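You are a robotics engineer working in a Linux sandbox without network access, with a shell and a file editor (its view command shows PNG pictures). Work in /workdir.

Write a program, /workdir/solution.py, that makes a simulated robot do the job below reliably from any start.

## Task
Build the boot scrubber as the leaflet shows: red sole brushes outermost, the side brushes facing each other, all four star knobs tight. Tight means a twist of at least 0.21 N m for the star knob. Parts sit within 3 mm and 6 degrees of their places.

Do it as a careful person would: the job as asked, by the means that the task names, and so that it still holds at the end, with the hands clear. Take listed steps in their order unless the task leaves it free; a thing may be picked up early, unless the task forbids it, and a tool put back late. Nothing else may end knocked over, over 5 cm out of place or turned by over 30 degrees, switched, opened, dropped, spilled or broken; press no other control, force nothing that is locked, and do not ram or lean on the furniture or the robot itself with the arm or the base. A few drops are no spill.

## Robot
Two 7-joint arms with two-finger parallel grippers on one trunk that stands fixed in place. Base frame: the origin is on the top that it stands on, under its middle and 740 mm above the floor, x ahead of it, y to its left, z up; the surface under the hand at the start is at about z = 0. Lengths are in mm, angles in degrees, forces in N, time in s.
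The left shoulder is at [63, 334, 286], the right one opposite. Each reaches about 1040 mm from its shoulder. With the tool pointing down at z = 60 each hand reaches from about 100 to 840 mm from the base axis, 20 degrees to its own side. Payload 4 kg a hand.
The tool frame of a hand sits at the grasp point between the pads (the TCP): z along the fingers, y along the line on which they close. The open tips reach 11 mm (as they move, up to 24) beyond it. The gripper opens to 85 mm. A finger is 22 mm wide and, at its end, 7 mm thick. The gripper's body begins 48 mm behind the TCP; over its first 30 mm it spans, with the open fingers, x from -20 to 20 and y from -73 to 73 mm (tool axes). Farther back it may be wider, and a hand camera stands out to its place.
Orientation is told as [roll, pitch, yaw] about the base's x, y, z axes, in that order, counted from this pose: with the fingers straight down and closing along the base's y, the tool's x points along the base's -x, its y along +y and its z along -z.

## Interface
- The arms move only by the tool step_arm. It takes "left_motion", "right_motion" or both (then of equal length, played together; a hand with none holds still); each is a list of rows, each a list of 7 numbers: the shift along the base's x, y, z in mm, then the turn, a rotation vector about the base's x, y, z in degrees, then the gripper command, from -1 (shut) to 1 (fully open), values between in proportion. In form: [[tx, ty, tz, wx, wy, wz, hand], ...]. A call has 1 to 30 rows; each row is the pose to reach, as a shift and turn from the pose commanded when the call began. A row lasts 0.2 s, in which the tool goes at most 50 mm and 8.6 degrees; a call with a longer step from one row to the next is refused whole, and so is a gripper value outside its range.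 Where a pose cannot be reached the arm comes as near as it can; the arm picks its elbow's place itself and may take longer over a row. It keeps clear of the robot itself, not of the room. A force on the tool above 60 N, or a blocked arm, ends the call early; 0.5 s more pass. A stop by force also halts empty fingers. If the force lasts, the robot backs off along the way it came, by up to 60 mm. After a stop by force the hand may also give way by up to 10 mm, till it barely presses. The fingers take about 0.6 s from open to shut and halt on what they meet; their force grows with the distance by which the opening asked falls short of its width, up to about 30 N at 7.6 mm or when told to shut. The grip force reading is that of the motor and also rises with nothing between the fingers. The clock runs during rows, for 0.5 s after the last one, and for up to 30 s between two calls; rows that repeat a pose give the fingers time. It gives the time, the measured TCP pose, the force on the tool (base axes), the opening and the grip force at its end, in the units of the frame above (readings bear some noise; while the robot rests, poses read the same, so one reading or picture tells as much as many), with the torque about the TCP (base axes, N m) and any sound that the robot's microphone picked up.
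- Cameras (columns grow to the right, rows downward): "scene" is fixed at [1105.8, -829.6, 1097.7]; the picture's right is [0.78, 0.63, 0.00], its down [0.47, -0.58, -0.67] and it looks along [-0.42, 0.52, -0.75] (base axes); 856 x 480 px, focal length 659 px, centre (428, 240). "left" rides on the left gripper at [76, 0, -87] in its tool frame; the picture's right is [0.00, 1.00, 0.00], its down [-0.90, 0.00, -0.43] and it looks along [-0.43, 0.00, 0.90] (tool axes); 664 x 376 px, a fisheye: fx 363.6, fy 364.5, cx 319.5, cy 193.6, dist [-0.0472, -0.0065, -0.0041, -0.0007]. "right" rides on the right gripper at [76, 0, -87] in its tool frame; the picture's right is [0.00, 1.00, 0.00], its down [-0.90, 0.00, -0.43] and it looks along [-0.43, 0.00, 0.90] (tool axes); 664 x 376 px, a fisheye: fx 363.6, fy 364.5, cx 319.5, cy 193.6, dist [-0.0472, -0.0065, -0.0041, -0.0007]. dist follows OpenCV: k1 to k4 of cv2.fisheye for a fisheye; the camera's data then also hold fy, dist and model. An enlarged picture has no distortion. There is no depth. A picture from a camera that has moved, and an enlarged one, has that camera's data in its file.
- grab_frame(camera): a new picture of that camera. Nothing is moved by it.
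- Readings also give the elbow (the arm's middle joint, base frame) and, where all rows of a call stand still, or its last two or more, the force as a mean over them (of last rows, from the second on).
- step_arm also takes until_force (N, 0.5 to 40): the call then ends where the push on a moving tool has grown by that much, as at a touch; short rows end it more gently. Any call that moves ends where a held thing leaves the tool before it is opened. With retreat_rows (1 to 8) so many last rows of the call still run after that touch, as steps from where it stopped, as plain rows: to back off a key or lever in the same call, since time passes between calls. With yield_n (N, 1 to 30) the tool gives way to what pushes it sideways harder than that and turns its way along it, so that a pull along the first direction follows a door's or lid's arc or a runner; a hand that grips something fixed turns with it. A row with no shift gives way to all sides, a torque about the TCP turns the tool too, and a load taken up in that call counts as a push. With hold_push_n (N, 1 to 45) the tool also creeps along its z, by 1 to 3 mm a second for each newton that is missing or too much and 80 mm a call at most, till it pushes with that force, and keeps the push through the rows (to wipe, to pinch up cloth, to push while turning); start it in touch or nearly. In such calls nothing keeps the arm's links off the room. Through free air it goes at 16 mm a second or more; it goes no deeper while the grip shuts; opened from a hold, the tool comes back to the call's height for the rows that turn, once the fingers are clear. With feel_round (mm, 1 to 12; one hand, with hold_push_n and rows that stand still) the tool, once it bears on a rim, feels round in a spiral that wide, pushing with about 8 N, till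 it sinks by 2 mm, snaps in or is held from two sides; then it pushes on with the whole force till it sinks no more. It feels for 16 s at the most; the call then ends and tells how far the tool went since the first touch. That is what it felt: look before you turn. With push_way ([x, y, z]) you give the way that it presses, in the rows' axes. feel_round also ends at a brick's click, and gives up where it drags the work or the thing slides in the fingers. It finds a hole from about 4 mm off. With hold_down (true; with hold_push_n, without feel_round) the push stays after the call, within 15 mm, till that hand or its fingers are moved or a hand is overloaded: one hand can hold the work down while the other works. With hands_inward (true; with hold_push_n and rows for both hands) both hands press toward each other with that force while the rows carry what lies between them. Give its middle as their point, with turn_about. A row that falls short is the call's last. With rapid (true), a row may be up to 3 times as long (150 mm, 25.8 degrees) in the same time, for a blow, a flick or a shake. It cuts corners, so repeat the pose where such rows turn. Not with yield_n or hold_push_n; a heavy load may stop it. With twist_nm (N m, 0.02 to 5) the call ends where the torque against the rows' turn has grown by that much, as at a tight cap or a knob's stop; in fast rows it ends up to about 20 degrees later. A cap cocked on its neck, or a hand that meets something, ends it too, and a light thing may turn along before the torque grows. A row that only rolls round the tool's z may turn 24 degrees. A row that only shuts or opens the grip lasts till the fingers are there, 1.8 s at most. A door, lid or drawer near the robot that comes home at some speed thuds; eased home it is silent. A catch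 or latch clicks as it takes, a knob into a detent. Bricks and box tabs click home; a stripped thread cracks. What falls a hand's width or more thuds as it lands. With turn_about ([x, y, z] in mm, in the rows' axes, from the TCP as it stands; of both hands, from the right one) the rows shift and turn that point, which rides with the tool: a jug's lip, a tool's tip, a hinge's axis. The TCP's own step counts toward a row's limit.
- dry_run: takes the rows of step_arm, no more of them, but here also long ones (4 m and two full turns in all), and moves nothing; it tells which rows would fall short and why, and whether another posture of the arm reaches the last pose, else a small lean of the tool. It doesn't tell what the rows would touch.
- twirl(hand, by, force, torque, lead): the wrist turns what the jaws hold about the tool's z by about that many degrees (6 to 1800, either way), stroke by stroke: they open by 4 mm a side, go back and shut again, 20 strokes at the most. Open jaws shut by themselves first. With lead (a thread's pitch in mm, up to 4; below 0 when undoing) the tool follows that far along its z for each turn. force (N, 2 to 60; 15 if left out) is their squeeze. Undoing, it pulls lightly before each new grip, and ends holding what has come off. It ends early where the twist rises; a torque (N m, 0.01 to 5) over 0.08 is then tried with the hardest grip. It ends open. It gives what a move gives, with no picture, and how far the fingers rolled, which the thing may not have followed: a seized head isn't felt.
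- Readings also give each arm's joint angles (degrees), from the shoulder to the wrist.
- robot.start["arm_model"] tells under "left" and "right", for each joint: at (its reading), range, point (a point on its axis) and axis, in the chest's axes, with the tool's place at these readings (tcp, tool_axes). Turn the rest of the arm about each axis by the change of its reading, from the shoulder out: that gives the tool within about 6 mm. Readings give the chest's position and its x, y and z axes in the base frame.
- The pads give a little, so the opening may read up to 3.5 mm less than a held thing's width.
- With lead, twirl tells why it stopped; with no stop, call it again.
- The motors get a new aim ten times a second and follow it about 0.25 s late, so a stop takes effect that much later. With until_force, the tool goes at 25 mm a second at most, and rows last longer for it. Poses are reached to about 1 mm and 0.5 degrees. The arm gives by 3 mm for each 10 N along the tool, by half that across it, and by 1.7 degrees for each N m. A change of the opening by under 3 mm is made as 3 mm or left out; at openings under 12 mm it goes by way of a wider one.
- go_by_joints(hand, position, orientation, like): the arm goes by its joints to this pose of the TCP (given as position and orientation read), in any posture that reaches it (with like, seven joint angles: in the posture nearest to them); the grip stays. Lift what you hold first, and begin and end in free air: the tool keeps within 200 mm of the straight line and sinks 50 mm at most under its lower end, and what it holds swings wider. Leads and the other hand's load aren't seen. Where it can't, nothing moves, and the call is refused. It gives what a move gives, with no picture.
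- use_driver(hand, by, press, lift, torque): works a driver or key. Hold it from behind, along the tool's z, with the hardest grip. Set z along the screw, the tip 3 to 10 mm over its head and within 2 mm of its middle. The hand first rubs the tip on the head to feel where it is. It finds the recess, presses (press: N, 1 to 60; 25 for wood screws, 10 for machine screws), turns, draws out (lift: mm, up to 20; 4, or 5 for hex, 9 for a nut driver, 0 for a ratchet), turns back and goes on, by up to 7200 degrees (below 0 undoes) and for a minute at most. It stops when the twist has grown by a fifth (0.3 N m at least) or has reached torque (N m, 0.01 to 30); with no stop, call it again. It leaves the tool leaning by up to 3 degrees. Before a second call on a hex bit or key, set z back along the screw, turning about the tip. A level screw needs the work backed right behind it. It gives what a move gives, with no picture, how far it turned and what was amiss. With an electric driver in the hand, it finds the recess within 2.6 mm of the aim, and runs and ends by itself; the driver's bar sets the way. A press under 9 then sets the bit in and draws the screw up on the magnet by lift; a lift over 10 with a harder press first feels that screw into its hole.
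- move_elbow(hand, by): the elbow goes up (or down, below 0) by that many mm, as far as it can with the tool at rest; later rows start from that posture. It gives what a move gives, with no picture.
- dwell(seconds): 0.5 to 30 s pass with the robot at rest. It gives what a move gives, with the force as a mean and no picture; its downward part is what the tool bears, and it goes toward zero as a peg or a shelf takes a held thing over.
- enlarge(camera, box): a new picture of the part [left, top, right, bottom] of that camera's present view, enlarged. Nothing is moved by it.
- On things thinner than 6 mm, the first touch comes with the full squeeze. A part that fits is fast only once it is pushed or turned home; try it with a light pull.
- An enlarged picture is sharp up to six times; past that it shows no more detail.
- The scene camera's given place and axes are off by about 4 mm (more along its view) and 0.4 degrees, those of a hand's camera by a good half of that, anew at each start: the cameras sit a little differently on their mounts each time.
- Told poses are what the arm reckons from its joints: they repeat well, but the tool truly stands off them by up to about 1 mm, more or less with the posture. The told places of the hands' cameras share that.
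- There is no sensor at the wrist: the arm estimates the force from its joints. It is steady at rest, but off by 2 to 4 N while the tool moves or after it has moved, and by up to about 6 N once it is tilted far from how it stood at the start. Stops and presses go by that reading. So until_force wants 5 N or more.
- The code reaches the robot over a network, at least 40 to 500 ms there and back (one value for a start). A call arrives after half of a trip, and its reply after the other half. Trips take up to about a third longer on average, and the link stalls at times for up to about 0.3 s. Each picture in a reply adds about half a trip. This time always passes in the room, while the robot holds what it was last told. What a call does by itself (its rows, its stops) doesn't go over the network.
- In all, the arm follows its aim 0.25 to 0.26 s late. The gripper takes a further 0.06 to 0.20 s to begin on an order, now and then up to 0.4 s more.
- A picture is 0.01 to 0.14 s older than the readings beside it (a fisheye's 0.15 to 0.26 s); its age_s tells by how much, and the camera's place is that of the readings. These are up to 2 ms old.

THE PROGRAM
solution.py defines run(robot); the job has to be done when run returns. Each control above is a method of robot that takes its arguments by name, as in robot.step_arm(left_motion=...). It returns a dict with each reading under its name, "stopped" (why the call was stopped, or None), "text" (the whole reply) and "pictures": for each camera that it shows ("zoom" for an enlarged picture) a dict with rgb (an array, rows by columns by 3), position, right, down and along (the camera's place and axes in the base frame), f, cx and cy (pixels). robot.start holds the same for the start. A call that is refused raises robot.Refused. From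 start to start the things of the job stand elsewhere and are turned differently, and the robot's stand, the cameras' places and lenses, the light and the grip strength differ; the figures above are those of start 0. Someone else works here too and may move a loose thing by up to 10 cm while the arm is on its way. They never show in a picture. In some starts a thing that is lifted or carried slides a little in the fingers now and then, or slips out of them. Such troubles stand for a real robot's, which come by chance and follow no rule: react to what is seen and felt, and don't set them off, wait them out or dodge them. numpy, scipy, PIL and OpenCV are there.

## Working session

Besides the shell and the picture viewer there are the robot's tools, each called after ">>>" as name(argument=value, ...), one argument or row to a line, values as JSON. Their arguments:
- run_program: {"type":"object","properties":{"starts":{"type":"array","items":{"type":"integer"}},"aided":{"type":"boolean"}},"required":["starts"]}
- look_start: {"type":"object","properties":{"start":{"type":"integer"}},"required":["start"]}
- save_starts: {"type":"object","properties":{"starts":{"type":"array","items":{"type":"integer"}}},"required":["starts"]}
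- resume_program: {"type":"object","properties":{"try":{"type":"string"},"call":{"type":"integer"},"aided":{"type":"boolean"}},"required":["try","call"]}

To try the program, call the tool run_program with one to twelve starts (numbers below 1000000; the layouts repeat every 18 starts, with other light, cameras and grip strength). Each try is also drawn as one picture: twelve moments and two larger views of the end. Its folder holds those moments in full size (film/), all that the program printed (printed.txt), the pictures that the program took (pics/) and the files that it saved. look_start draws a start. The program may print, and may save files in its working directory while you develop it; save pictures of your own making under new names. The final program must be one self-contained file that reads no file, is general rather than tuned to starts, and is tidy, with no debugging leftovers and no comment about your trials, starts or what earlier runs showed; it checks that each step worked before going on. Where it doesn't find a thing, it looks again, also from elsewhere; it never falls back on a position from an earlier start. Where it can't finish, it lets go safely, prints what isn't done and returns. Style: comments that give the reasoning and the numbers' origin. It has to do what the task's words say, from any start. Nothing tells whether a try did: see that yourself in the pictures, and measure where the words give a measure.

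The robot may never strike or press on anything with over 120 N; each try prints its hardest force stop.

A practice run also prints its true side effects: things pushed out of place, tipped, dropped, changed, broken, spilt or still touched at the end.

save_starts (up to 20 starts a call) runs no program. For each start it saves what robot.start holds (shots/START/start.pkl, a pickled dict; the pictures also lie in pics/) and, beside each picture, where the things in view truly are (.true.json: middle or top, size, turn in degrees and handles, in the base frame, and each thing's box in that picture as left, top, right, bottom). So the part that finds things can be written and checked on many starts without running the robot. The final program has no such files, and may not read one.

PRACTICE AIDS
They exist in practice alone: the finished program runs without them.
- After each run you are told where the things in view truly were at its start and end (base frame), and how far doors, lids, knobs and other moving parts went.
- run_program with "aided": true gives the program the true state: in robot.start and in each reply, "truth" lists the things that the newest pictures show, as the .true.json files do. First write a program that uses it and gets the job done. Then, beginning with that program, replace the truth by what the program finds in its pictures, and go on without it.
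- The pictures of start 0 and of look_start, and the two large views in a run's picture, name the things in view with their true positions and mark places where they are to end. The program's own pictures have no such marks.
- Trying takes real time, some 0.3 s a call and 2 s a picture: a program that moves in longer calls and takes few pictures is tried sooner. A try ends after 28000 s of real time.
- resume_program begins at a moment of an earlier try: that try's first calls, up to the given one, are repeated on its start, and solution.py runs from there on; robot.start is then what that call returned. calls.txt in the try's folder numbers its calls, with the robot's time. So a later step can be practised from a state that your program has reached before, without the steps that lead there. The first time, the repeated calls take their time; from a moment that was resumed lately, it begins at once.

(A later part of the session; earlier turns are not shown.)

```bash
cd /workdir && cat src/b_vision.py
```

```text
# ---------------------------------------------------------------------------------- seeing

def told_camera(shot):
    T = np.eye(4)
    T[:3] = np.c_[shot['right'], shot['down'], shot['along'], shot['position']]
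    return motion(steps_of(T))  # squares the rounded axes


class Picture:
    """An undistorted picture with its camera's pose and the boxes that block its view."""

    def __init__(self, shot, correction=np.eye(4), blocks=()):
        self.told = told_camera(shot)
        self.camera = self.told @ correction
        self.f, self.centre = shot['f'], np.array([shot['cx'], shot['cy']]) - 0.5
        self.image = cv2.GaussianBlur(shot['rgb'].astype(np.float32), (0, 0), 0.7)
        self.blocks = list(blocks)

    def behind(self, blocks):
        """The same picture with more that blocks the view."""
        other = copy(self)
        other.blocks = self.blocks + blocks
        return other

    def project(self, points, camera=None):
        q = apply(inv(self.camera if camera is None else camera), points)
        return q[..., :2] / np.maximum(q[..., 2:], 1.0) * self.f + self.centre

    def on_level(self, pixels, z):
        """Where the rays through these pixels meet the height z."""
        flat = (np.asarray(pixels, float) - self.centre) / self.f
        rays = np.c_[flat, np.ones(len(flat))] @ self.camera[:3, :3].T
        return self.camera[:3, 3] + rays * (z - self.camera[2, 3]) / np.minimum(rays[:, 2:], -0.2)

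    def sample(self, pixels):
        pixels = pixels.astype(np.float32)
        return cv2.remap(self.image, pixels[..., 0], pixels[..., 1], cv2.INTER_LINEAR,
                         borderMode=cv2.BORDER_REPLICATE)

    def shows(self, points):
        pixels = self.project(points)
        seen = np.all((pixels > 4) & (pixels < np.array(self.image.shape[1::-1]) - 5), axis=-1)
        for T, low, high in self.blocks:
            eye = apply(inv(T), self.camera[:3, 3])
            way = apply(inv(T), points) - eye + 1e-9
            a, b = (low - eye) / way, (high - eye) / way
            enter, leave = np.minimum(a, b).max(-1), np.maximum(a, b).min(-1)
            seen &= ~((enter < leave) & (enter < 1) & (leave > 0))
        return seen

    def patch(self, T, xs, ys, z):
        """The colours (one row each) on a grid in the frame T, as far as it is in view."""
        grid = np.stack(np.meshgrid(np.linspace(*xs, 40), np.linspace(*ys, 9), [z]), -1)
        points = apply(T, grid[:, :, 0])
        return self.sample(self.project(points))[self.shows(points)]


def edge_hits(picture, T, edges, reach):
    """For each model point in view, the best edge within reach (mm) across the outline.

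    Returns the model's rows, the pixels found, the normals in the picture and the weights.
    """
    points = apply(T, edges[:, :3])
    seen = picture.shows(points)
    edges, points = edges[seen], points[seen]
    if not len(edges):
        return edges, np.zeros((0, 2)), np.zeros((0, 2)), np.zeros(0)
    at = picture.project(points)
    along = picture.project(points + np.cross([0, 0, 1], edges[:, 3:6]) @ T[:3, :3].T) - at
    out = picture.project(points + edges[:, 3:6] @ T[:3, :3].T) - at
    normal = along[:, ::-1] * [1, -1] / np.linalg.norm(along, axis=1)[:, None]
    normal *= np.sign(np.sum(normal * out, 1))[:, None]
    span = max(2.5, reach * np.median(np.linalg.norm(along, axis=1)))
    offsets = np.arange(-np.ceil(span) - 1, np.ceil(span) + 1.1, 0.5)
    profile = picture.sample(at[:, None] + offsets[:, None] * normal[:, None])
    change = profile[:, :-4] - profile[:, 4:]  # inside less outside, 2 pixels apart
    offsets = offsets[2:-2]
    strength = np.linalg.norm(change, axis=2)
    strength[edges[:, 6:7] * change[..., 0] < 0] = 0  # red tells wood and steel from tray and plate
    peak = np.zeros_like(strength, bool)
    peak[:, 1:-1] = (strength[:, 1:-1] >= strength[:, :-2]) & (strength[:, 1:-1] > strength[:, 2:])
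    # The root and the window keep a strong edge nearby from outbidding a fair one at the place.
    k = np.argmax(peak * np.sqrt(strength) * np.exp(-(offsets / span) ** 2), 1)
    k, rows = k.clip(1, len(offsets) - 2), np.arange(len(edges))
    before, best, after = (strength[rows, k + d] for d in (-1, 0, 1))
    shift = offsets[k] + (0.25 * (after - before) / (2 * best - before - after + 1e-6)).clip(-1, 1)
    contrast = best / (profile[rows, k + 2].max(1) + 30)
    weight = edges[:, 7] * peak[rows, k] * np.clip((contrast - 0.04) / 0.08, 0, 1)
    return edges, at + shift[:, None] * normal, normal, weight


def misses(picture, T, hits, camera=None):
    edges, found, normal, _ = hits
    return np.sum((picture.project(apply(T, edges[:, :3]), camera) - found) * normal, 1)


def solve(residuals, x, spread, weight, scale):
    """Gauss-Newton on pixel residuals; those beyond scale fade, and x is held to 0 by spread."""
    for _ in range(4):
        r = residuals(x)
        J = np.array([(residuals(x + 0.01 * unit) - r) / 0.01 for unit in np.eye(len(x))]).T
        w = weight / (1 + (r / scale) ** 2) ** 2
        prior = 1 / np.square(spread)
        x = x - np.linalg.solve(J.T @ (J * w[:, None]) + np.diag(prior), J.T @ (w * r) + prior * x)
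    return x


def agreement(picture, T, edges):
    """The share of the model's points in view that lie on an edge, and the share in view.

    A bar's long sides still match when it is shifted along them, so its ends and holes are
    counted apart, and the lower share holds.
    """
    hits = rows, _, _, weight = edge_hits(picture, T, edges, 0.6)
    size = picture.f / np.linalg.norm(T[:3, 3] - picture.camera[:3, 3])  # pixels for each mm
    good = weight * (np.abs(misses(picture, T, hits)) < max(0.9, 0.35 * size))
    ends = np.abs(rows[:, 4]) < 1
    if ends.sum() < 5:
        return 0.0, 0.0
    return min(good.sum() / rows[:, 7].sum(), good[ends].sum() / rows[ends, 7].sum()), \
        len(rows) / len(edges)


def fit(picture, guess, edges, spread, reach=4.0):
    """Moves the model onto the picture's edges; spread tells how sure the guess is, by axis."""
    x = np.zeros(6)
    size = picture.f / np.linalg.norm(guess[:3, 3] - picture.camera[:3, 3])
    for span in (reach, 0.6 * reach, 0.3 * reach, 0.8, 0.6):
        hits = edge_hits(picture, guess @ motion(x), edges, span)
        x = solve(lambda x: misses(picture, guess @ motion(x), hits), x, spread, hits[3],
                  max(0.8, 0.7 * span * size))
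    return guess @ motion(x)


def best_fit(picture, guesses, edges, spread):
    """The best of the fits from several guesses, with its agreement; the first wins near ties."""
    fits = [fit(picture, guess, edges, spread, 3.0) for guess in guesses]
    quality = np.array([agreement(picture, T, edges)[0] for T in fits])
    best = np.argmax(quality + 0.05 * (np.arange(len(fits)) == 0))
    return fits[best], quality[best]


def matches(picture, kind, z, count):
    """Rough poses for a part with its underside at z: where its outline best meets the edges
    of the picture, redrawn as a plan of that height."""
    cell = 1.0 if kind.round else 2.0 if kind is PLATE else 1.5
    h, w = picture.image.shape[:2]
    corners = picture.on_level([(0, 0), (w, 0), (0, h), (w, h)], z + kind.top)[:, :2]
    low = np.maximum(corners.min(0), [100, -800])  # the top within the arms' reach
    high = np.minimum(corners.max(0), [950, 800])
    xs, ys = (np.arange(a, b, cell) for a, b in zip(low, high))
    plan = np.stack(np.meshgrid(xs, ys, [z + kind.top], indexing='ij'), -1)[:, :, 0]
    image = cv2.GaussianBlur(picture.sample(picture.project(plan)), (0, 0), 0.7)
    slope = (np.gradient(image, axis=0) + 1j * np.gradient(image, axis=1)) \
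        / (image.max(2, keepdims=True) + 30) * picture.shows(plan)[..., None]
    signed = slope[..., 0] / np.hypot(np.abs(slope[..., 0]), 0.04)
    unsigned = np.sum(slope ** 2, 2) / (np.sum(np.abs(slope) ** 2, 2) + 0.04 ** 2)
    shape = [cv2.getOptimalDFTSize(n + int(kind.high[0] / cell)) for n in signed.shape]
    spectra = [np.fft.fft2(a.astype(np.complex64), shape) for a in (signed, unsigned)]
    # In a bar's plan its long sides count least: any two parallel lines would match them.
    weight = np.where((np.abs(kind.edges[:, 4]) == 1) & (kind is not PLATE), 0.5, 1.0)
    turn = np.degrees(2.5 * cell / kind.high[0])  # the step that moves its ends by 2.5 cells
    best, best_yaw = np.full(signed.shape, -np.inf), np.zeros(signed.shape)
    for yaw in np.arange(0, min(kind.period, 180) or 1, min(turn, 10)):
        R = pose(yaw=yaw)[:2, :2]
        i, j = np.round(kind.edges[:, :2] @ R.T / cell).astype(int).T
        normal = (kind.edges[:, 3:5] @ R.T) @ [1, 1j]
        sign, total = kind.edges[:, 6], 0
        for spectrum, values in zip(spectra, (-sign * normal, (sign == 0) * normal ** 2)):
            if np.any(values):
                template = np.zeros(shape, np.complex64)
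                np.add.at(template, (i, j), values * weight)
                total = total + spectrum * np.conj(np.fft.fft2(template))
        score = np.fft.ifft2(total).real[:len(xs), :len(ys)]
        best_yaw[score > best] = yaw
        best = np.maximum(best, score)
    found = []
    for _ in range(count):
        i, j = np.unravel_index(np.argmax(best), best.shape)
        found.append(pose(xs[i], ys[j], z, best_yaw[i, j]))
        offset = (plan[..., :2] - [xs[i], ys[j]]) @ found[-1][:2, :2]
        best[(np.abs(offset[..., 0]) < max(15, 0.5 * kind.high[0])) & (np.abs(offset[..., 1]) < 15)] = -np.inf
    return found


def looks_like(picture, kind, T):
    """Whether the colours on a fitted outline are those of the part. Ratios count most, since
    exposure and tint vary."""
    def colour(xs, ys, z=kind.top, statistic=np.median):
        colours = picture.patch(T, xs, ys, z)
        return statistic(colours, 0) + 1 if len(colours) > 20 else np.full(3, np.nan)

    half_x, half_y = (0.5 if kind is KNOB else 0.6) * kind.boxes[0][1, :2]
    r, g, b = colour((-half_x, half_x), (-half_y, half_y))
    if kind is PLATE:
        return g > 0.98 * r and g > 1.08 * b
    if kind in (RED, BLACK):
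        r, g, b = colour((-60, 60), (-7, 7), 28, np.mean)
        wood = np.nanmax([colour((80, 87), (-10, 10)), colour((-87, -80), (-10, 10)), [1] * 3], 0)
        is_red = r / g > 1.3 * wood[0] / wood[1]
        return wood[0] > 1.25 * wood[2] and g < 0.6 * wood[1] and is_red == (kind is RED)
    if kind is SIDE:
        return r > 1.35 * b
    if kind is SCRAPER:  # a bright strip on its own, unlike the leaflet's margin
        beside = max(colour((-50, 50), ys)[2] for ys in ((5, 9), (-9, -5)))
        return r < 1.35 * b and not beside > 0.8 * b
    if kind is CLAMP:
        return 0.8 * b < r < 1.35 * b and g > 100
    grain = colour((-half_x, half_x), (-half_y, half_y), statistic=np.std)[0]  # bristles have much
    return max(r, g, b) < 150 and 0.7 * b < r < 1.4 * b and (kind is SLEEVE or grain < 0.2 * r)


def bristles_to_plus_y(picture, T):
    """Turns a side brush's frame so that its bristles, the streaky side, point to +y."""
    def streaks(side):
        points = apply(T, [[[x, side * y, 30] for x in np.arange(-60, 60, 0.5)] for y in (24, 32, 40)])
        change = np.abs(np.diff(picture.sample(picture.project(points))[..., 0]))
        seen = picture.shows(points)[:, 1:]
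        return np.median(change[seen]) if seen.sum() > 50 else 0.0
    return T if streaks(1) > streaks(-1) else T @ pose(yaw=180)


def detect(picture, kind, level):
    """The poses of the parts of this kind that lie at about that height, the clearest first."""
    # A long part tells its height by its size, and one with holes also its tilt.
    spread = (10, 10, 2, 0.1, 0.1, 10) if kind.round else (10, 10, 8, 0.1, 0.1 if kind is SCRAPER else 3, 5)
    found = []
    for guess in matches(picture, kind, level, 10):
        T = fit(picture, guess, kind.edges, spread, 2.0 if kind.round else 4.0)
        quality, share = agreement(picture, T, kind.edges)
        if share > 0.5 and quality > kind.quality and looks_like(picture, kind, T):
            if kind.round:  # its chamfer makes it look larger in some lights, so the level holds
                top = picture.project(apply(T, [[0, 0, kind.top]]))
                T = pose(*picture.on_level(top, level + kind.top)[0, :2], level, heading(T))
            found.append((quality, bristles_to_plus_y(picture, T) if kind is SIDE else T))
    return distinct([T for _, T in sorted(found, key=lambda pair: -pair[0])])


def distinct(poses):
    """Of poses that must mean the same part, the first."""
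    return [T for k, T in enumerate(poses) if all(apart(T, other) > 18 for other in poses[:k])]


def calibrated(views, plate):
    """The error of a camera's mount, and the plate's pose, that explain all these views."""
    def residuals(x):
        return np.concatenate([misses(picture, plate @ pose(*x[6:8], 0, x[8]), hits,
                                      picture.told @ motion(x[:6])) for picture, hits in views])
    weight = np.concatenate([hits[3] for _, hits in views])
    x = np.zeros(9)
    for scale in (30.0, 5.0, 1.0):
        x = solve(residuals, x, (3, 3, 5, 0.4, 0.4, 0.4, 30, 30, 5), weight, scale)
    return motion(x[:6]), plate @ pose(*x[6:8], 0, x[8]), np.median(np.abs(residuals(x)))
```

```bash
cd /workdir && cat src/c_arm.py
```

```text
# ---------------------------------------------------------------------------------- moving

class Arm:
    """One arm with its gripper and its camera."""

    def __init__(self, robot, name):
        self.robot, self.name = robot, name
        self.side = 1 if name == 'left' else -1
        self.shoulder = np.array([60.0, 330.0 * self.side, 286.0])
        self.home = tool(420, 470 * self.side, 300, 180)
        # The position readings stand up to 1.5 mm off the places told with the pictures. All is
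        # reckoned as the pictures have it, so that offset is taken off the readings.
        self.offset = np.subtract(robot.start[name + '_position'],
                                  (told_camera(robot.start['pictures'][name]) @ inv(CAMERA))[:3, 3])
        self.read(robot.start)
        self.aim = self.pose  # the commanded pose, from which a call's rows count
        self.correction = np.eye(4)  # from the camera's told pose to its true one
        self.command = 1.0

    def read(self, reply):
        roll, pitch, yaw = reply[self.name + '_orientation']
        self.pose = pose(*(reply[self.name + '_position'] - self.offset), yaw, pitch, roll) @ DOWN
        self.opening = reply[self.name + '_width']
        self.roll = reply[self.name + '_joint angles'][6]

    def call(self, control, aim=None, **arguments):
        """Runs a control that moves the arm and that should leave it commanded to aim."""
        try:
            reply = getattr(self.robot, control)(**arguments)
        except self.robot.Refused as refusal:
            raise Trouble(f'{control} was refused: {refusal}')
        self.read(reply)
        # No reading tells the commanded pose. The tool ends some 0.3 mm off it by chance, so a
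        # small difference is believed only in part; a larger one is the arm giving to a push.
        if aim is None or reply['stopped']:
            self.aim = self.pose
        else:
            off = steps_of(inv(aim) @ self.pose)
            self.aim = aim @ motion(0.3 * off * (np.abs(off).max() < 2.5))
        return reply

    def bearing(self, T):
        """The direction from the shoulder to T."""
        return np.degrees(np.arctan2(*(T[1::-1, 3] - self.shoulder[1::-1])))

    def stretch(self, T):
        """The distance from the shoulder to the wrist, which is 309.5 mm behind the TCP."""
        return np.linalg.norm(apply(T, [0, 0, -309.5]) - self.shoulder)

    def reaches(self, T):
        """The links (421 and 314 mm) and the elbow's range bound the stretch; the last joint's
        range of 175 degrees either way bounds the heading. The way there comes from above."""
        return all(265 < self.stretch(T) < 724 for T in (T, raised(T, CARRY - T[2, 3]))) \
            and abs(heading(T) - 180 - self.bearing(T)) < 160

    def within_reach(self, T):
        """T, shifted on its level toward or away from the shoulder as far as needed."""
        way = pose(yaw=self.bearing(T))[:2, 0]
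        for _ in range(100):
            if 290 < self.stretch(T) < 710:
                break
            T = pose(*way * (5 if self.stretch(T) < 500 else -5)) @ T
        return T

    def unfold(self):
        """Swings the hand from its start, next to the last joint's limit, to mid range."""
        self.move(pose(450, 380 * self.side, 380) @ pose(*-self.pose[:3, 3]) @ self.pose)
        elbow_up = [-20.0, 40.0, 0.0, 85.0, 0.0, 50.0, 20.0]
        self.call('go_by_joints', self.home, hand=self.name, position=self.home[:3, 3].tolist(),
                  orientation=[0, 0, 180], like=elbow_up)

    def follow(self, start, poses, **options):
        rows = [[*(T[:3, 3] - start[:3, 3]), *steps_of(T @ inv(start))[3:], self.command] for T in poses]
        options[self.name + '_motion'] = np.round(rows, 3).tolist()
        return self.call('step_arm', poses[-1], **options)['stopped']

    def move(self, *goals, stride=40.0, rest=1, **options):
        """Goes straight to each goal in turn. Returns why it was stopped, or None."""
        path = [self.aim]
        for goal in goals:
            path += between(path[-1], goal, stride)
        path += path[-1:] * rest
        for first in range(0, len(path) - 1, 21):  # 21 rows turn by less than half a turn
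            stopped = self.follow(path[first], path[first + 1:first + 22], **options)
            if stopped:
                return stopped
        return None

    def go(self, *goals, **options):
        """A move through free air, which has to arrive. After a contact the commanded pose may
        lie some millimetres off the tool's; that shows at the move's end and is then made good."""
        for path in (goals, goals[-1:]):
            stopped = self.move(*path, **options)
            short = np.linalg.norm(self.pose[:3, 3] - goals[-1][:3, 3])
            if stopped or short < 2:
                break
            self.aim = self.pose
        if stopped or short > 4:
            raise Trouble(f'the {self.name} hand ended {short:.0f} mm short ({stopped})')

    def feel(self, goal, stride, force):
        """Goes straight down or up. Returns whether a touch stopped it or holds it back."""
        if self.move(goal, stride=stride, until_force=force):
            self.aim = raised(goal, self.pose[2, 3] - goal[2, 3])
        return abs(self.pose[2, 3] - goal[2, 3]) > 3

    def rise(self, stride=20.0):
        self.go(raised(self.aim, max(10.0, CARRY - self.aim[2, 3])), stride=stride, rest=0)

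    def travel(self, goal, height=CARRY, **options):
        """Up, across and down. With the TCP at CARRY, a held part's underside clears the studs."""
        lifted = [raised(T, max(0.0, height - T[2, 3])) for T in (self.aim, goal)]
        self.go(*lifted, goal, **options)

    def park(self):
        if np.linalg.norm(self.pose[:3, 3] - self.home[:3, 3]) > 10:
            self.travel(self.home, rest=0)

    def set_opening(self, opening):
        """Sets the opening that the next move asks for."""
        self.command = float(np.clip(2 * opening / FULL_OPEN - 1, -1, 1))

    def grip(self, opening):
        self.set_opening(opening)
        self.move(rest=2)

    def press(self, force, turn, rows):
        """Pushes along the fingers while it turns clockwise, as seen from above."""
        steps = [[0, 0, 0, 0, 0, -turn * (k + 1) / rows, self.command] for k in range(rows)]
        return self.call('step_arm', hold_push_n=force, **{self.name + '_motion': steps})

    def unwind(self):
        """Rolls the last joint back to the middle of its range. The arms' joints are mirrored."""
        way = -np.sign(self.roll) * self.side
        turns = [self.aim @ pose(yaw=way * turn) for turn in np.arange(20, abs(self.roll), 20)]
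        if turns:
            self.follow(self.aim, turns)

    def aimed_at(self, point, distance, like):
        """The tool pose, turned as like, whose camera has the point straight ahead."""
        camera = like @ CAMERA
        return self.within_reach(pose(*(point - apply(camera, [0, 0, distance]))) @ like)

    def look(self):
        """The middle of the fisheye's view, 67 degrees square, without distortion."""
        shot = self.robot.enlarge(camera=self.name, box=[132, 0, 508, 376])['pictures']['zoom']
        told = told_camera(shot) @ inv(CAMERA)
        self.offset += 0.2 * (self.pose - told)[:3, 3].clip(-1, 1)  # a mean, as readings are noisy
        self.pose = told
        return Picture(shot, self.correction, placed(self.pose, finger_boxes(self.opening), 1.5))


def between(start, goal, stride):
    """Poses on the straight way, at most stride and 8 degrees apart. Large turns about the
    vertical keep away from heading 0, which is out of the last joint's range."""
    turn = heading(goal) - heading(start)
    if abs(wrapped(turn)) < 30:
        turn = wrapped(turn)
    shift = goal[:3, 3] - start[:3, 3]
    rest = steps_of(inv(pose(yaw=turn) @ start) @ goal) * [0, 0, 0, 1, 1, 1]
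    count = int(np.ceil(max(np.linalg.norm(shift) / stride, (abs(turn) + np.linalg.norm(rest)) / 8) - 0.001))
    poses = [pose(yaw=turn * k / count) @ start @ motion(rest * k / count) for k in range(1, count + 1)]
    for k, T in enumerate(poses, 1):
        T[:3, 3] = start[:3, 3] + shift * k / count
    return poses
```

```bash
cd /workdir && sed -n 1,290p src/d_job.py
```

```text
# ---------------------------------------------------------------------------------- the job

# How sure a pose is, by axis (see fit).
FLAT = (5, 5, 0.01, 0.01, 0.01, 1)  # a thing that lies at a known height
CALIBRATED = (5, 5, 2, 0.01, 0.01, 1)  # the plate: the camera's height is off by up to 1 mm
UNCALIBRATED = (10, 10, 5, 0.3, 0.3, 2)

LEVELS = (0.0, FLOOR, PLATE_TOP, CLAMP.rest, 97.0)  # parts lie flat there; 97 is a side brush's top
HEAPS = (20.0, 33.0, BRISTLE_TOP, 97.0)  # a fallen part may lie on others
PITCH = 1.25  # of the M8 studs
TWIST = 0.35  # N m: well over the 0.21 asked, and under what the pads can hold (over 0.5)
# Where a part doesn't go in: shifts along and across it, and turns that move its ends as much.
NUDGES = [pose(x, y, 0, yaw) for x, y, yaw in (
    (0, 0, 0), (1, 0, 0), (-1, 0, 0), (0, 1, 0), (0, -1, 0), (0, 0, 0.5), (0, 0, -0.5),
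    (0, 0, 0), (1.4, 1.4, 0), (-1.4, -1.4, 0), (1.4, -1.4, 0), (-1.4, 1.4, 0))]


@dataclass
class Grasp:
    arm: Arm
    point: np.ndarray  # between the lowest corners of the finger tips
    yaw: float
    lean: float
    width: float
    opening: float = FULL_OPEN

    @property
    def pose(self):
        tips = tool(*self.point, self.yaw, self.lean)  # a finger is 22 mm wide
        return raised(tips, 11 * np.sin(np.radians(self.lean))) @ pose(z=-tip_reach(self.width))

    def room(self, obstacles):
        return room(apply(self.pose, hand_points(self.opening)), obstacles)


def grasp_of(arm, kind, T, yaw, lean):
    """How a part lying at T is taken for mounting."""
    point = apply(T, [0, (kind.low[1] + kind.high[1]) / 2, kind.tips]) - kind.offset * pose(yaw=yaw)[:3, 0]
    point[2] = max(point[2], min(T[2, 3], FLOOR) + 1.5)
    return Grasp(arm, point, yaw, lean, kind.width, kind.width + 14)


def shallow_grasps(arm, kind, T, yaw):
    """Holds anywhere along a part by the bare last 6 mm of the pads, which need the least room."""
    for x in np.arange(kind.low[0] + 8, kind.high[0] - 7, 8):
        for z in {high[2] - 6 for _, high in kind.boxes}:
            between_pads = [b for b in kind.boxes if abs(x) < b[1, 0] + 11 and z < b[1, 2]]
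            if between_pads and all(abs(abs(x) - b[1, 0] - 4) > 7 for b in between_pads):
                low, high = np.min(between_pads, (0, 1))[1], np.max(between_pads, (0, 1))[1]
                yield Grasp(arm, apply(T, [x, (low + high) / 2, z]), yaw, 0, high - low, high - low + 5)


def turns_of(kind, T):
    """Guesses for a fit: a knob's lobes may point anywhere."""
    return [T @ pose(yaw=turn) for turn in (range(0, 51, 10) if kind is KNOB else [0])]


def lies_flat(T):
    return slant(T) < 0.2 and np.isclose(T[2, 3], LEVELS, atol=0.1).any()


@dataclass
class Load:
    """A part in the fingers."""
    arm: Arm
    kind: Kind
    origin: np.ndarray  # where it was taken
    first: np.ndarray   # its pose in the tool as it was taken
    held: np.ndarray    # its pose in the tool as last seen

    @property
    def pose(self):
        return self.arm.pose @ self.held


class Job:
    def __init__(self, robot):
        self.robot = robot
        self.arms = [Arm(robot, name) for name in ('right', 'left')]
        self.plate = None
        self.done = []   # the seats that are filled
        self.seen = {seat.kind: [] for seat in SEATS}  # loose parts, as last seen
        self.load = None
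        self.berth = None  # where the part in work lay flat
        self.vacated = []  # where brushes lay on a floor
        self.nudges = cycle(NUDGES)

    # ------------------------------------------------------------------------------ looking

    def built(self, margin=0.0, plate=None):
        """The boxes of the parts that are mounted."""
        plate = self.plate if plate is None else plate
        return [b for seat in self.done for b in placed(plate @ seat.pose, seat.kind.boxes, margin)]

    def obstacles(self):
        loose = [b for kind, poses in self.seen.items() for T in poses for b in placed(T, kind.boxes)]
        return [] if self.plate is None else placed(self.plate, PLATE.boxes) + self.built() + loose

    def arms_by_distance(self, point):
        return sorted(self.arms, key=lambda arm: np.linalg.norm(arm.shoulder[:2] - point[:2]))

    def make_way(self, arm):
        for other in self.arms:
            if other is not arm:
                other.park()

    def look_at(self, arm, point, distance, like):
        goal = arm.aimed_at(point, distance, like)
        while room(apply(goal, hand_points(FULL_OPEN)), self.obstacles()) < 10:
            goal = raised(goal, 10)
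        self.make_way(arm)
        arm.travel(goal, rest=2)
        return arm.look()

    def look_down(self, point, distance):
        """With the nearer arm, its wrist on its own side, where it reaches farthest."""
        arm = self.arms_by_distance(point)[0]
        arm.set_opening(FULL_OPEN)
        return self.look_at(arm, point, distance, tool(0, 0, 0, 180 - 90 * arm.side, LEAN))

    # ------------------------------------------------------------------------------ the plate

    def count(self, kind):
        return sum(seat.kind is kind for seat in self.done)

    def marks(self):
        """The tops of the pins and studs that no part covers yet."""
        if self.count(SIDE) == 2:
            return STUB_EDGES[self.count(KNOB) * len(STUB_EDGES) // 4:]
        return np.vstack([STUD_EDGES, PIN_EDGES[len(self.done) * len(PIN_EDGES) // 4:]])

    def outline(self):
        return CROWN if self.count(SIDE) == 2 else PLATE

    def fit_marks(self, picture, guess, spread):
        """Fits the marks, which are exact, with a little help from the rim. Returns None if they
        aren't there."""
        edges = np.vstack([self.marks(), PLATE.edges * [1, 1, 1, 1, 1, 1, 1, 0.2]])
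        picture = picture.behind(self.built(-1.0, guess))
        guesses = [pose(*guess[:2, 3] + shift, 0, heading(guess))
                   for shift in ((0, 0), (1.5, 0), (-1.5, 0), (0, 1.5), (0, -1.5))]
        T, _ = best_fit(picture, guesses, edges, spread)
        return T if agreement(picture, T, self.marks())[0] > 0.45 else None

    def plate_near(self, picture, guess, spread):
        """The outline is found from farther off than the marks."""
        return self.fit_marks(picture, fit(picture, guess, self.outline().edges, spread, 8.0), spread)

    def find_plate(self):
        scene = Picture(self.robot.grab_frame(camera='scene')['pictures']['scene'])
        spots = [T[:3, 3] for T in matches(scene, PLATE, 0.0, 3) if looks_like(scene, PLATE, T)]
        if self.plate is not None:
            spots.insert(0, self.plate[:3, 3])
        for spot in spots + [np.array([x, y, 0.0]) for y in (0, -200, 200) for x in (550, 400, 700)]:
            picture = self.look_down(spot, 380)
            for T in matches(picture, self.outline(), 0.0, 3):
                T = pose(*T[:2, 3], 0, wrapped(heading(T), 180))
                T = self.plate_near(picture, T, UNCALIBRATED if self.plate is None else CALIBRATED)
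                if T is not None:
                    self.plate = pose(*T[:2, 3], 0, heading(T))
                    return
        raise Trouble("the plate isn't to be seen")

    def calibrate(self, arm):
        """Views from three sides and at two leans tell the mount's error from the plate's place."""
        views, own = [], 180 - 90 * arm.side
        for yaw, lean in ((own, LEAN), (own, 5), (180, LEAN), (180, 0), (360 - own, 0)):
            picture = self.look_at(arm, apply(self.plate, [0, 0, 50]), 280, tool(0, 0, 0, yaw, lean))
            T = self.plate_near(picture, self.plate, UNCALIBRATED)
            if T is not None:
                views.append((picture, edge_hits(picture, T, self.marks(), 0.6)))
                arm.correction, self.plate, miss = calibrated(views, self.plate)
        if len(views) < 4 or miss > 0.8:
            raise Trouble(f"the {arm.name} camera's views of the plate don't agree")

    def measure_plate(self, picture):
        """Whether the plate is still in its place. Where the light hides the marks, the outline
        tells that much."""
        T = self.fit_marks(picture, self.plate, CALIBRATED)
        if T is not None:
            self.plate = T
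            return True
        T = fit(picture, self.plate, self.outline().edges, CALIBRATED, 2.5)
        return agreement(picture, T, self.outline().edges)[0] > 0.35 and apart(T, self.plate) < 2.5

    # ------------------------------------------------------------------------------ loose parts

    def loose(self, picture, kind, level):
        """What is built hides itself and all behind it from the search."""
        return detect(picture.behind(self.built(2.0)), kind, level)

    def search(self, kind):
        """Yields rough poses of loose parts: those seen before, then those of a new look round."""
        spots = [(0, -340), (0, 340), (0, 0), (0, -480), (0, 480), (-150, -300), (-150, 300)]
        while True:
            while self.seen[kind]:
                yield self.seen[kind].pop(0)
            if not spots:
                return
            picture = self.look_down(apply(self.plate, [*spots.pop(0), 0]), 420)
            for other in {seat.kind for seat in SEATS if seat not in self.done}:
                self.seen[other] = distinct(self.loose(picture, other, other.rest) + self.seen[other])
            # One that lies on others goes first.
            heaped = [T for level in HEAPS for T in self.loose(picture, kind, level) if T[2, 3] > kind.rest + 5]
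            self.seen[kind] = distinct(self.seen[kind][::-1] + heaped)[::-1]

    def inspect(self, kind, rough):
        """Measures the part from close by. Returns None if it isn't there any more."""
        picture = self.look_down(apply(rough, [0, 0, kind.top]), 170 if kind.round else 230)
        found = sorted(self.loose(picture, kind, rough[2, 3]), key=lambda T: apart(T, rough))
        there = bool(found) and apart(found[0], rough) < 15
        self.seen[kind] = distinct(found + self.seen[kind])[int(there):]
        if not there:
            return None
        T = found[0]
        level = min(LEVELS, key=lambda z: abs(z - T[2, 3]) - 2 * (z == kind.rest))
        if abs(T[2, 3] - level) > 3.5 or slant(T) > 2:
            return T
        return fit(picture, pose(*T[:2, 3], level, heading(T)), kind.edges, FLAT, 2.0)

    def tool_at(self, arm, place, kind, held):
        """The tool pose that brings the held part to this place, or None if out of reach."""
        T = place @ inv(held)
        turns = [180 + arm.bearing(place) - heading(T)] if kind.round else np.arange(0, 360, kind.period)
        poses = sorted((place @ pose(yaw=turn) @ inv(held) for turn in turns),
                       key=lambda T: abs(heading(T) - 180 + 45 * arm.side))
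        return next((T for T in poses if arm.reaches(T)), None)

    def yaws(self, arm, kind, T):
        """The headings of the hand that suit a part, best first."""
        axes = [heading(T)]
        if kind.round:  # they stand in rows along the plate, with the tray's rim close beside them
            axes = heading(self.plate) + np.array([90, 45, 135, 0])
        yaws = [yaw for axis in axes for yaw in
                sorted([axis % 360, (axis + 180) % 360], key=lambda yaw: abs(yaw - 180 + 90 * arm.side))]
        if kind is KNOB:  # one pad on a lobe and the other on two, so that it doesn't turn in them
            yaws = [yaw + wrapped(heading(T) - 90 - yaw, kind.period / 2) for yaw in yaws]
        return yaws

    def plan(self, kind, T, place):
        """A grasp with room for the hand that can bring the part from T to the place, or None."""
        obstacles = self.obstacles()
        for arm in self.arms_by_distance(T[:3, 3]):
            for lean in kind.leans:
                for yaw in self.yaws(arm, kind, T):
                    grasp = grasp_of(arm, kind, T, yaw, lean)
                    if arm.reaches(grasp.pose) and self.tool_at(arm, place, kind, inv(grasp.pose) @ T) is not None:
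                        for grasp.opening in kind.width + np.array([14, 10, 6]):
                            if grasp.room(obstacles) > (1.5 if grasp.opening > kind.width + 6 else 0):
                                return grasp
        return None

    def berths(self, kind, near):
        """Free and flat places to put a part down, the nearest first."""
        if not kind.round:
            return [] if self.berth is None else [self.berth]
        # A round part wouldn't find its peg again, but the floor where brushes lay is free. The
        # fingers need 40 mm round it, and the hand above them 90 mm from what is built.
        spots = [T @ pose(x) for T in self.vacated for x in (0, -40, 40, -80, 80)]
        obstacles, plate = self.obstacles(), placed(self.plate, PLATE.boxes)
        spots = [T for T in spots if room([T[:3, 3]], obstacles) > 40 and room([T[:3, 3]], plate) > 90]
        ledges = [raised(self.plate @ seat.pose, SIDE.top) for seat in self.done if seat.kind is SIDE]
        return sorted(spots, key=lambda T: apart(T, near)) + ledges

    def fetch(self, seat):
        """Finds and takes a part for the seat."""
        kind, place = seat.kind, self.plate @ seat.pose
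        for rough in islice(self.search(kind), 12):
            T = self.inspect(kind, rough)
            if T is None:
                continue
            # Only a part that lay flat is sure to sit well in the pads, so another is laid flat
            # first. A round one that the near arm can't bring to its stud is handed on that way.
            berths = self.berths(kind, place)
            direct = [place] if lies_flat(T) or not berths else []
            detours = (berth for berth in berths if kind.round and self.plan(kind, berth, place) or not direct)
            for goal in chain(direct, detours):
                grasp = self.plan(kind, T, goal)
                if grasp is not None:
                    if self.take(kind, T, grasp):
                        if goal is place:
                            return
                        if lies_flat(T):
                            self.watch()
                        self.set_down(goal)
                    break
            else:
                self.pull_clear(kind, T)
```

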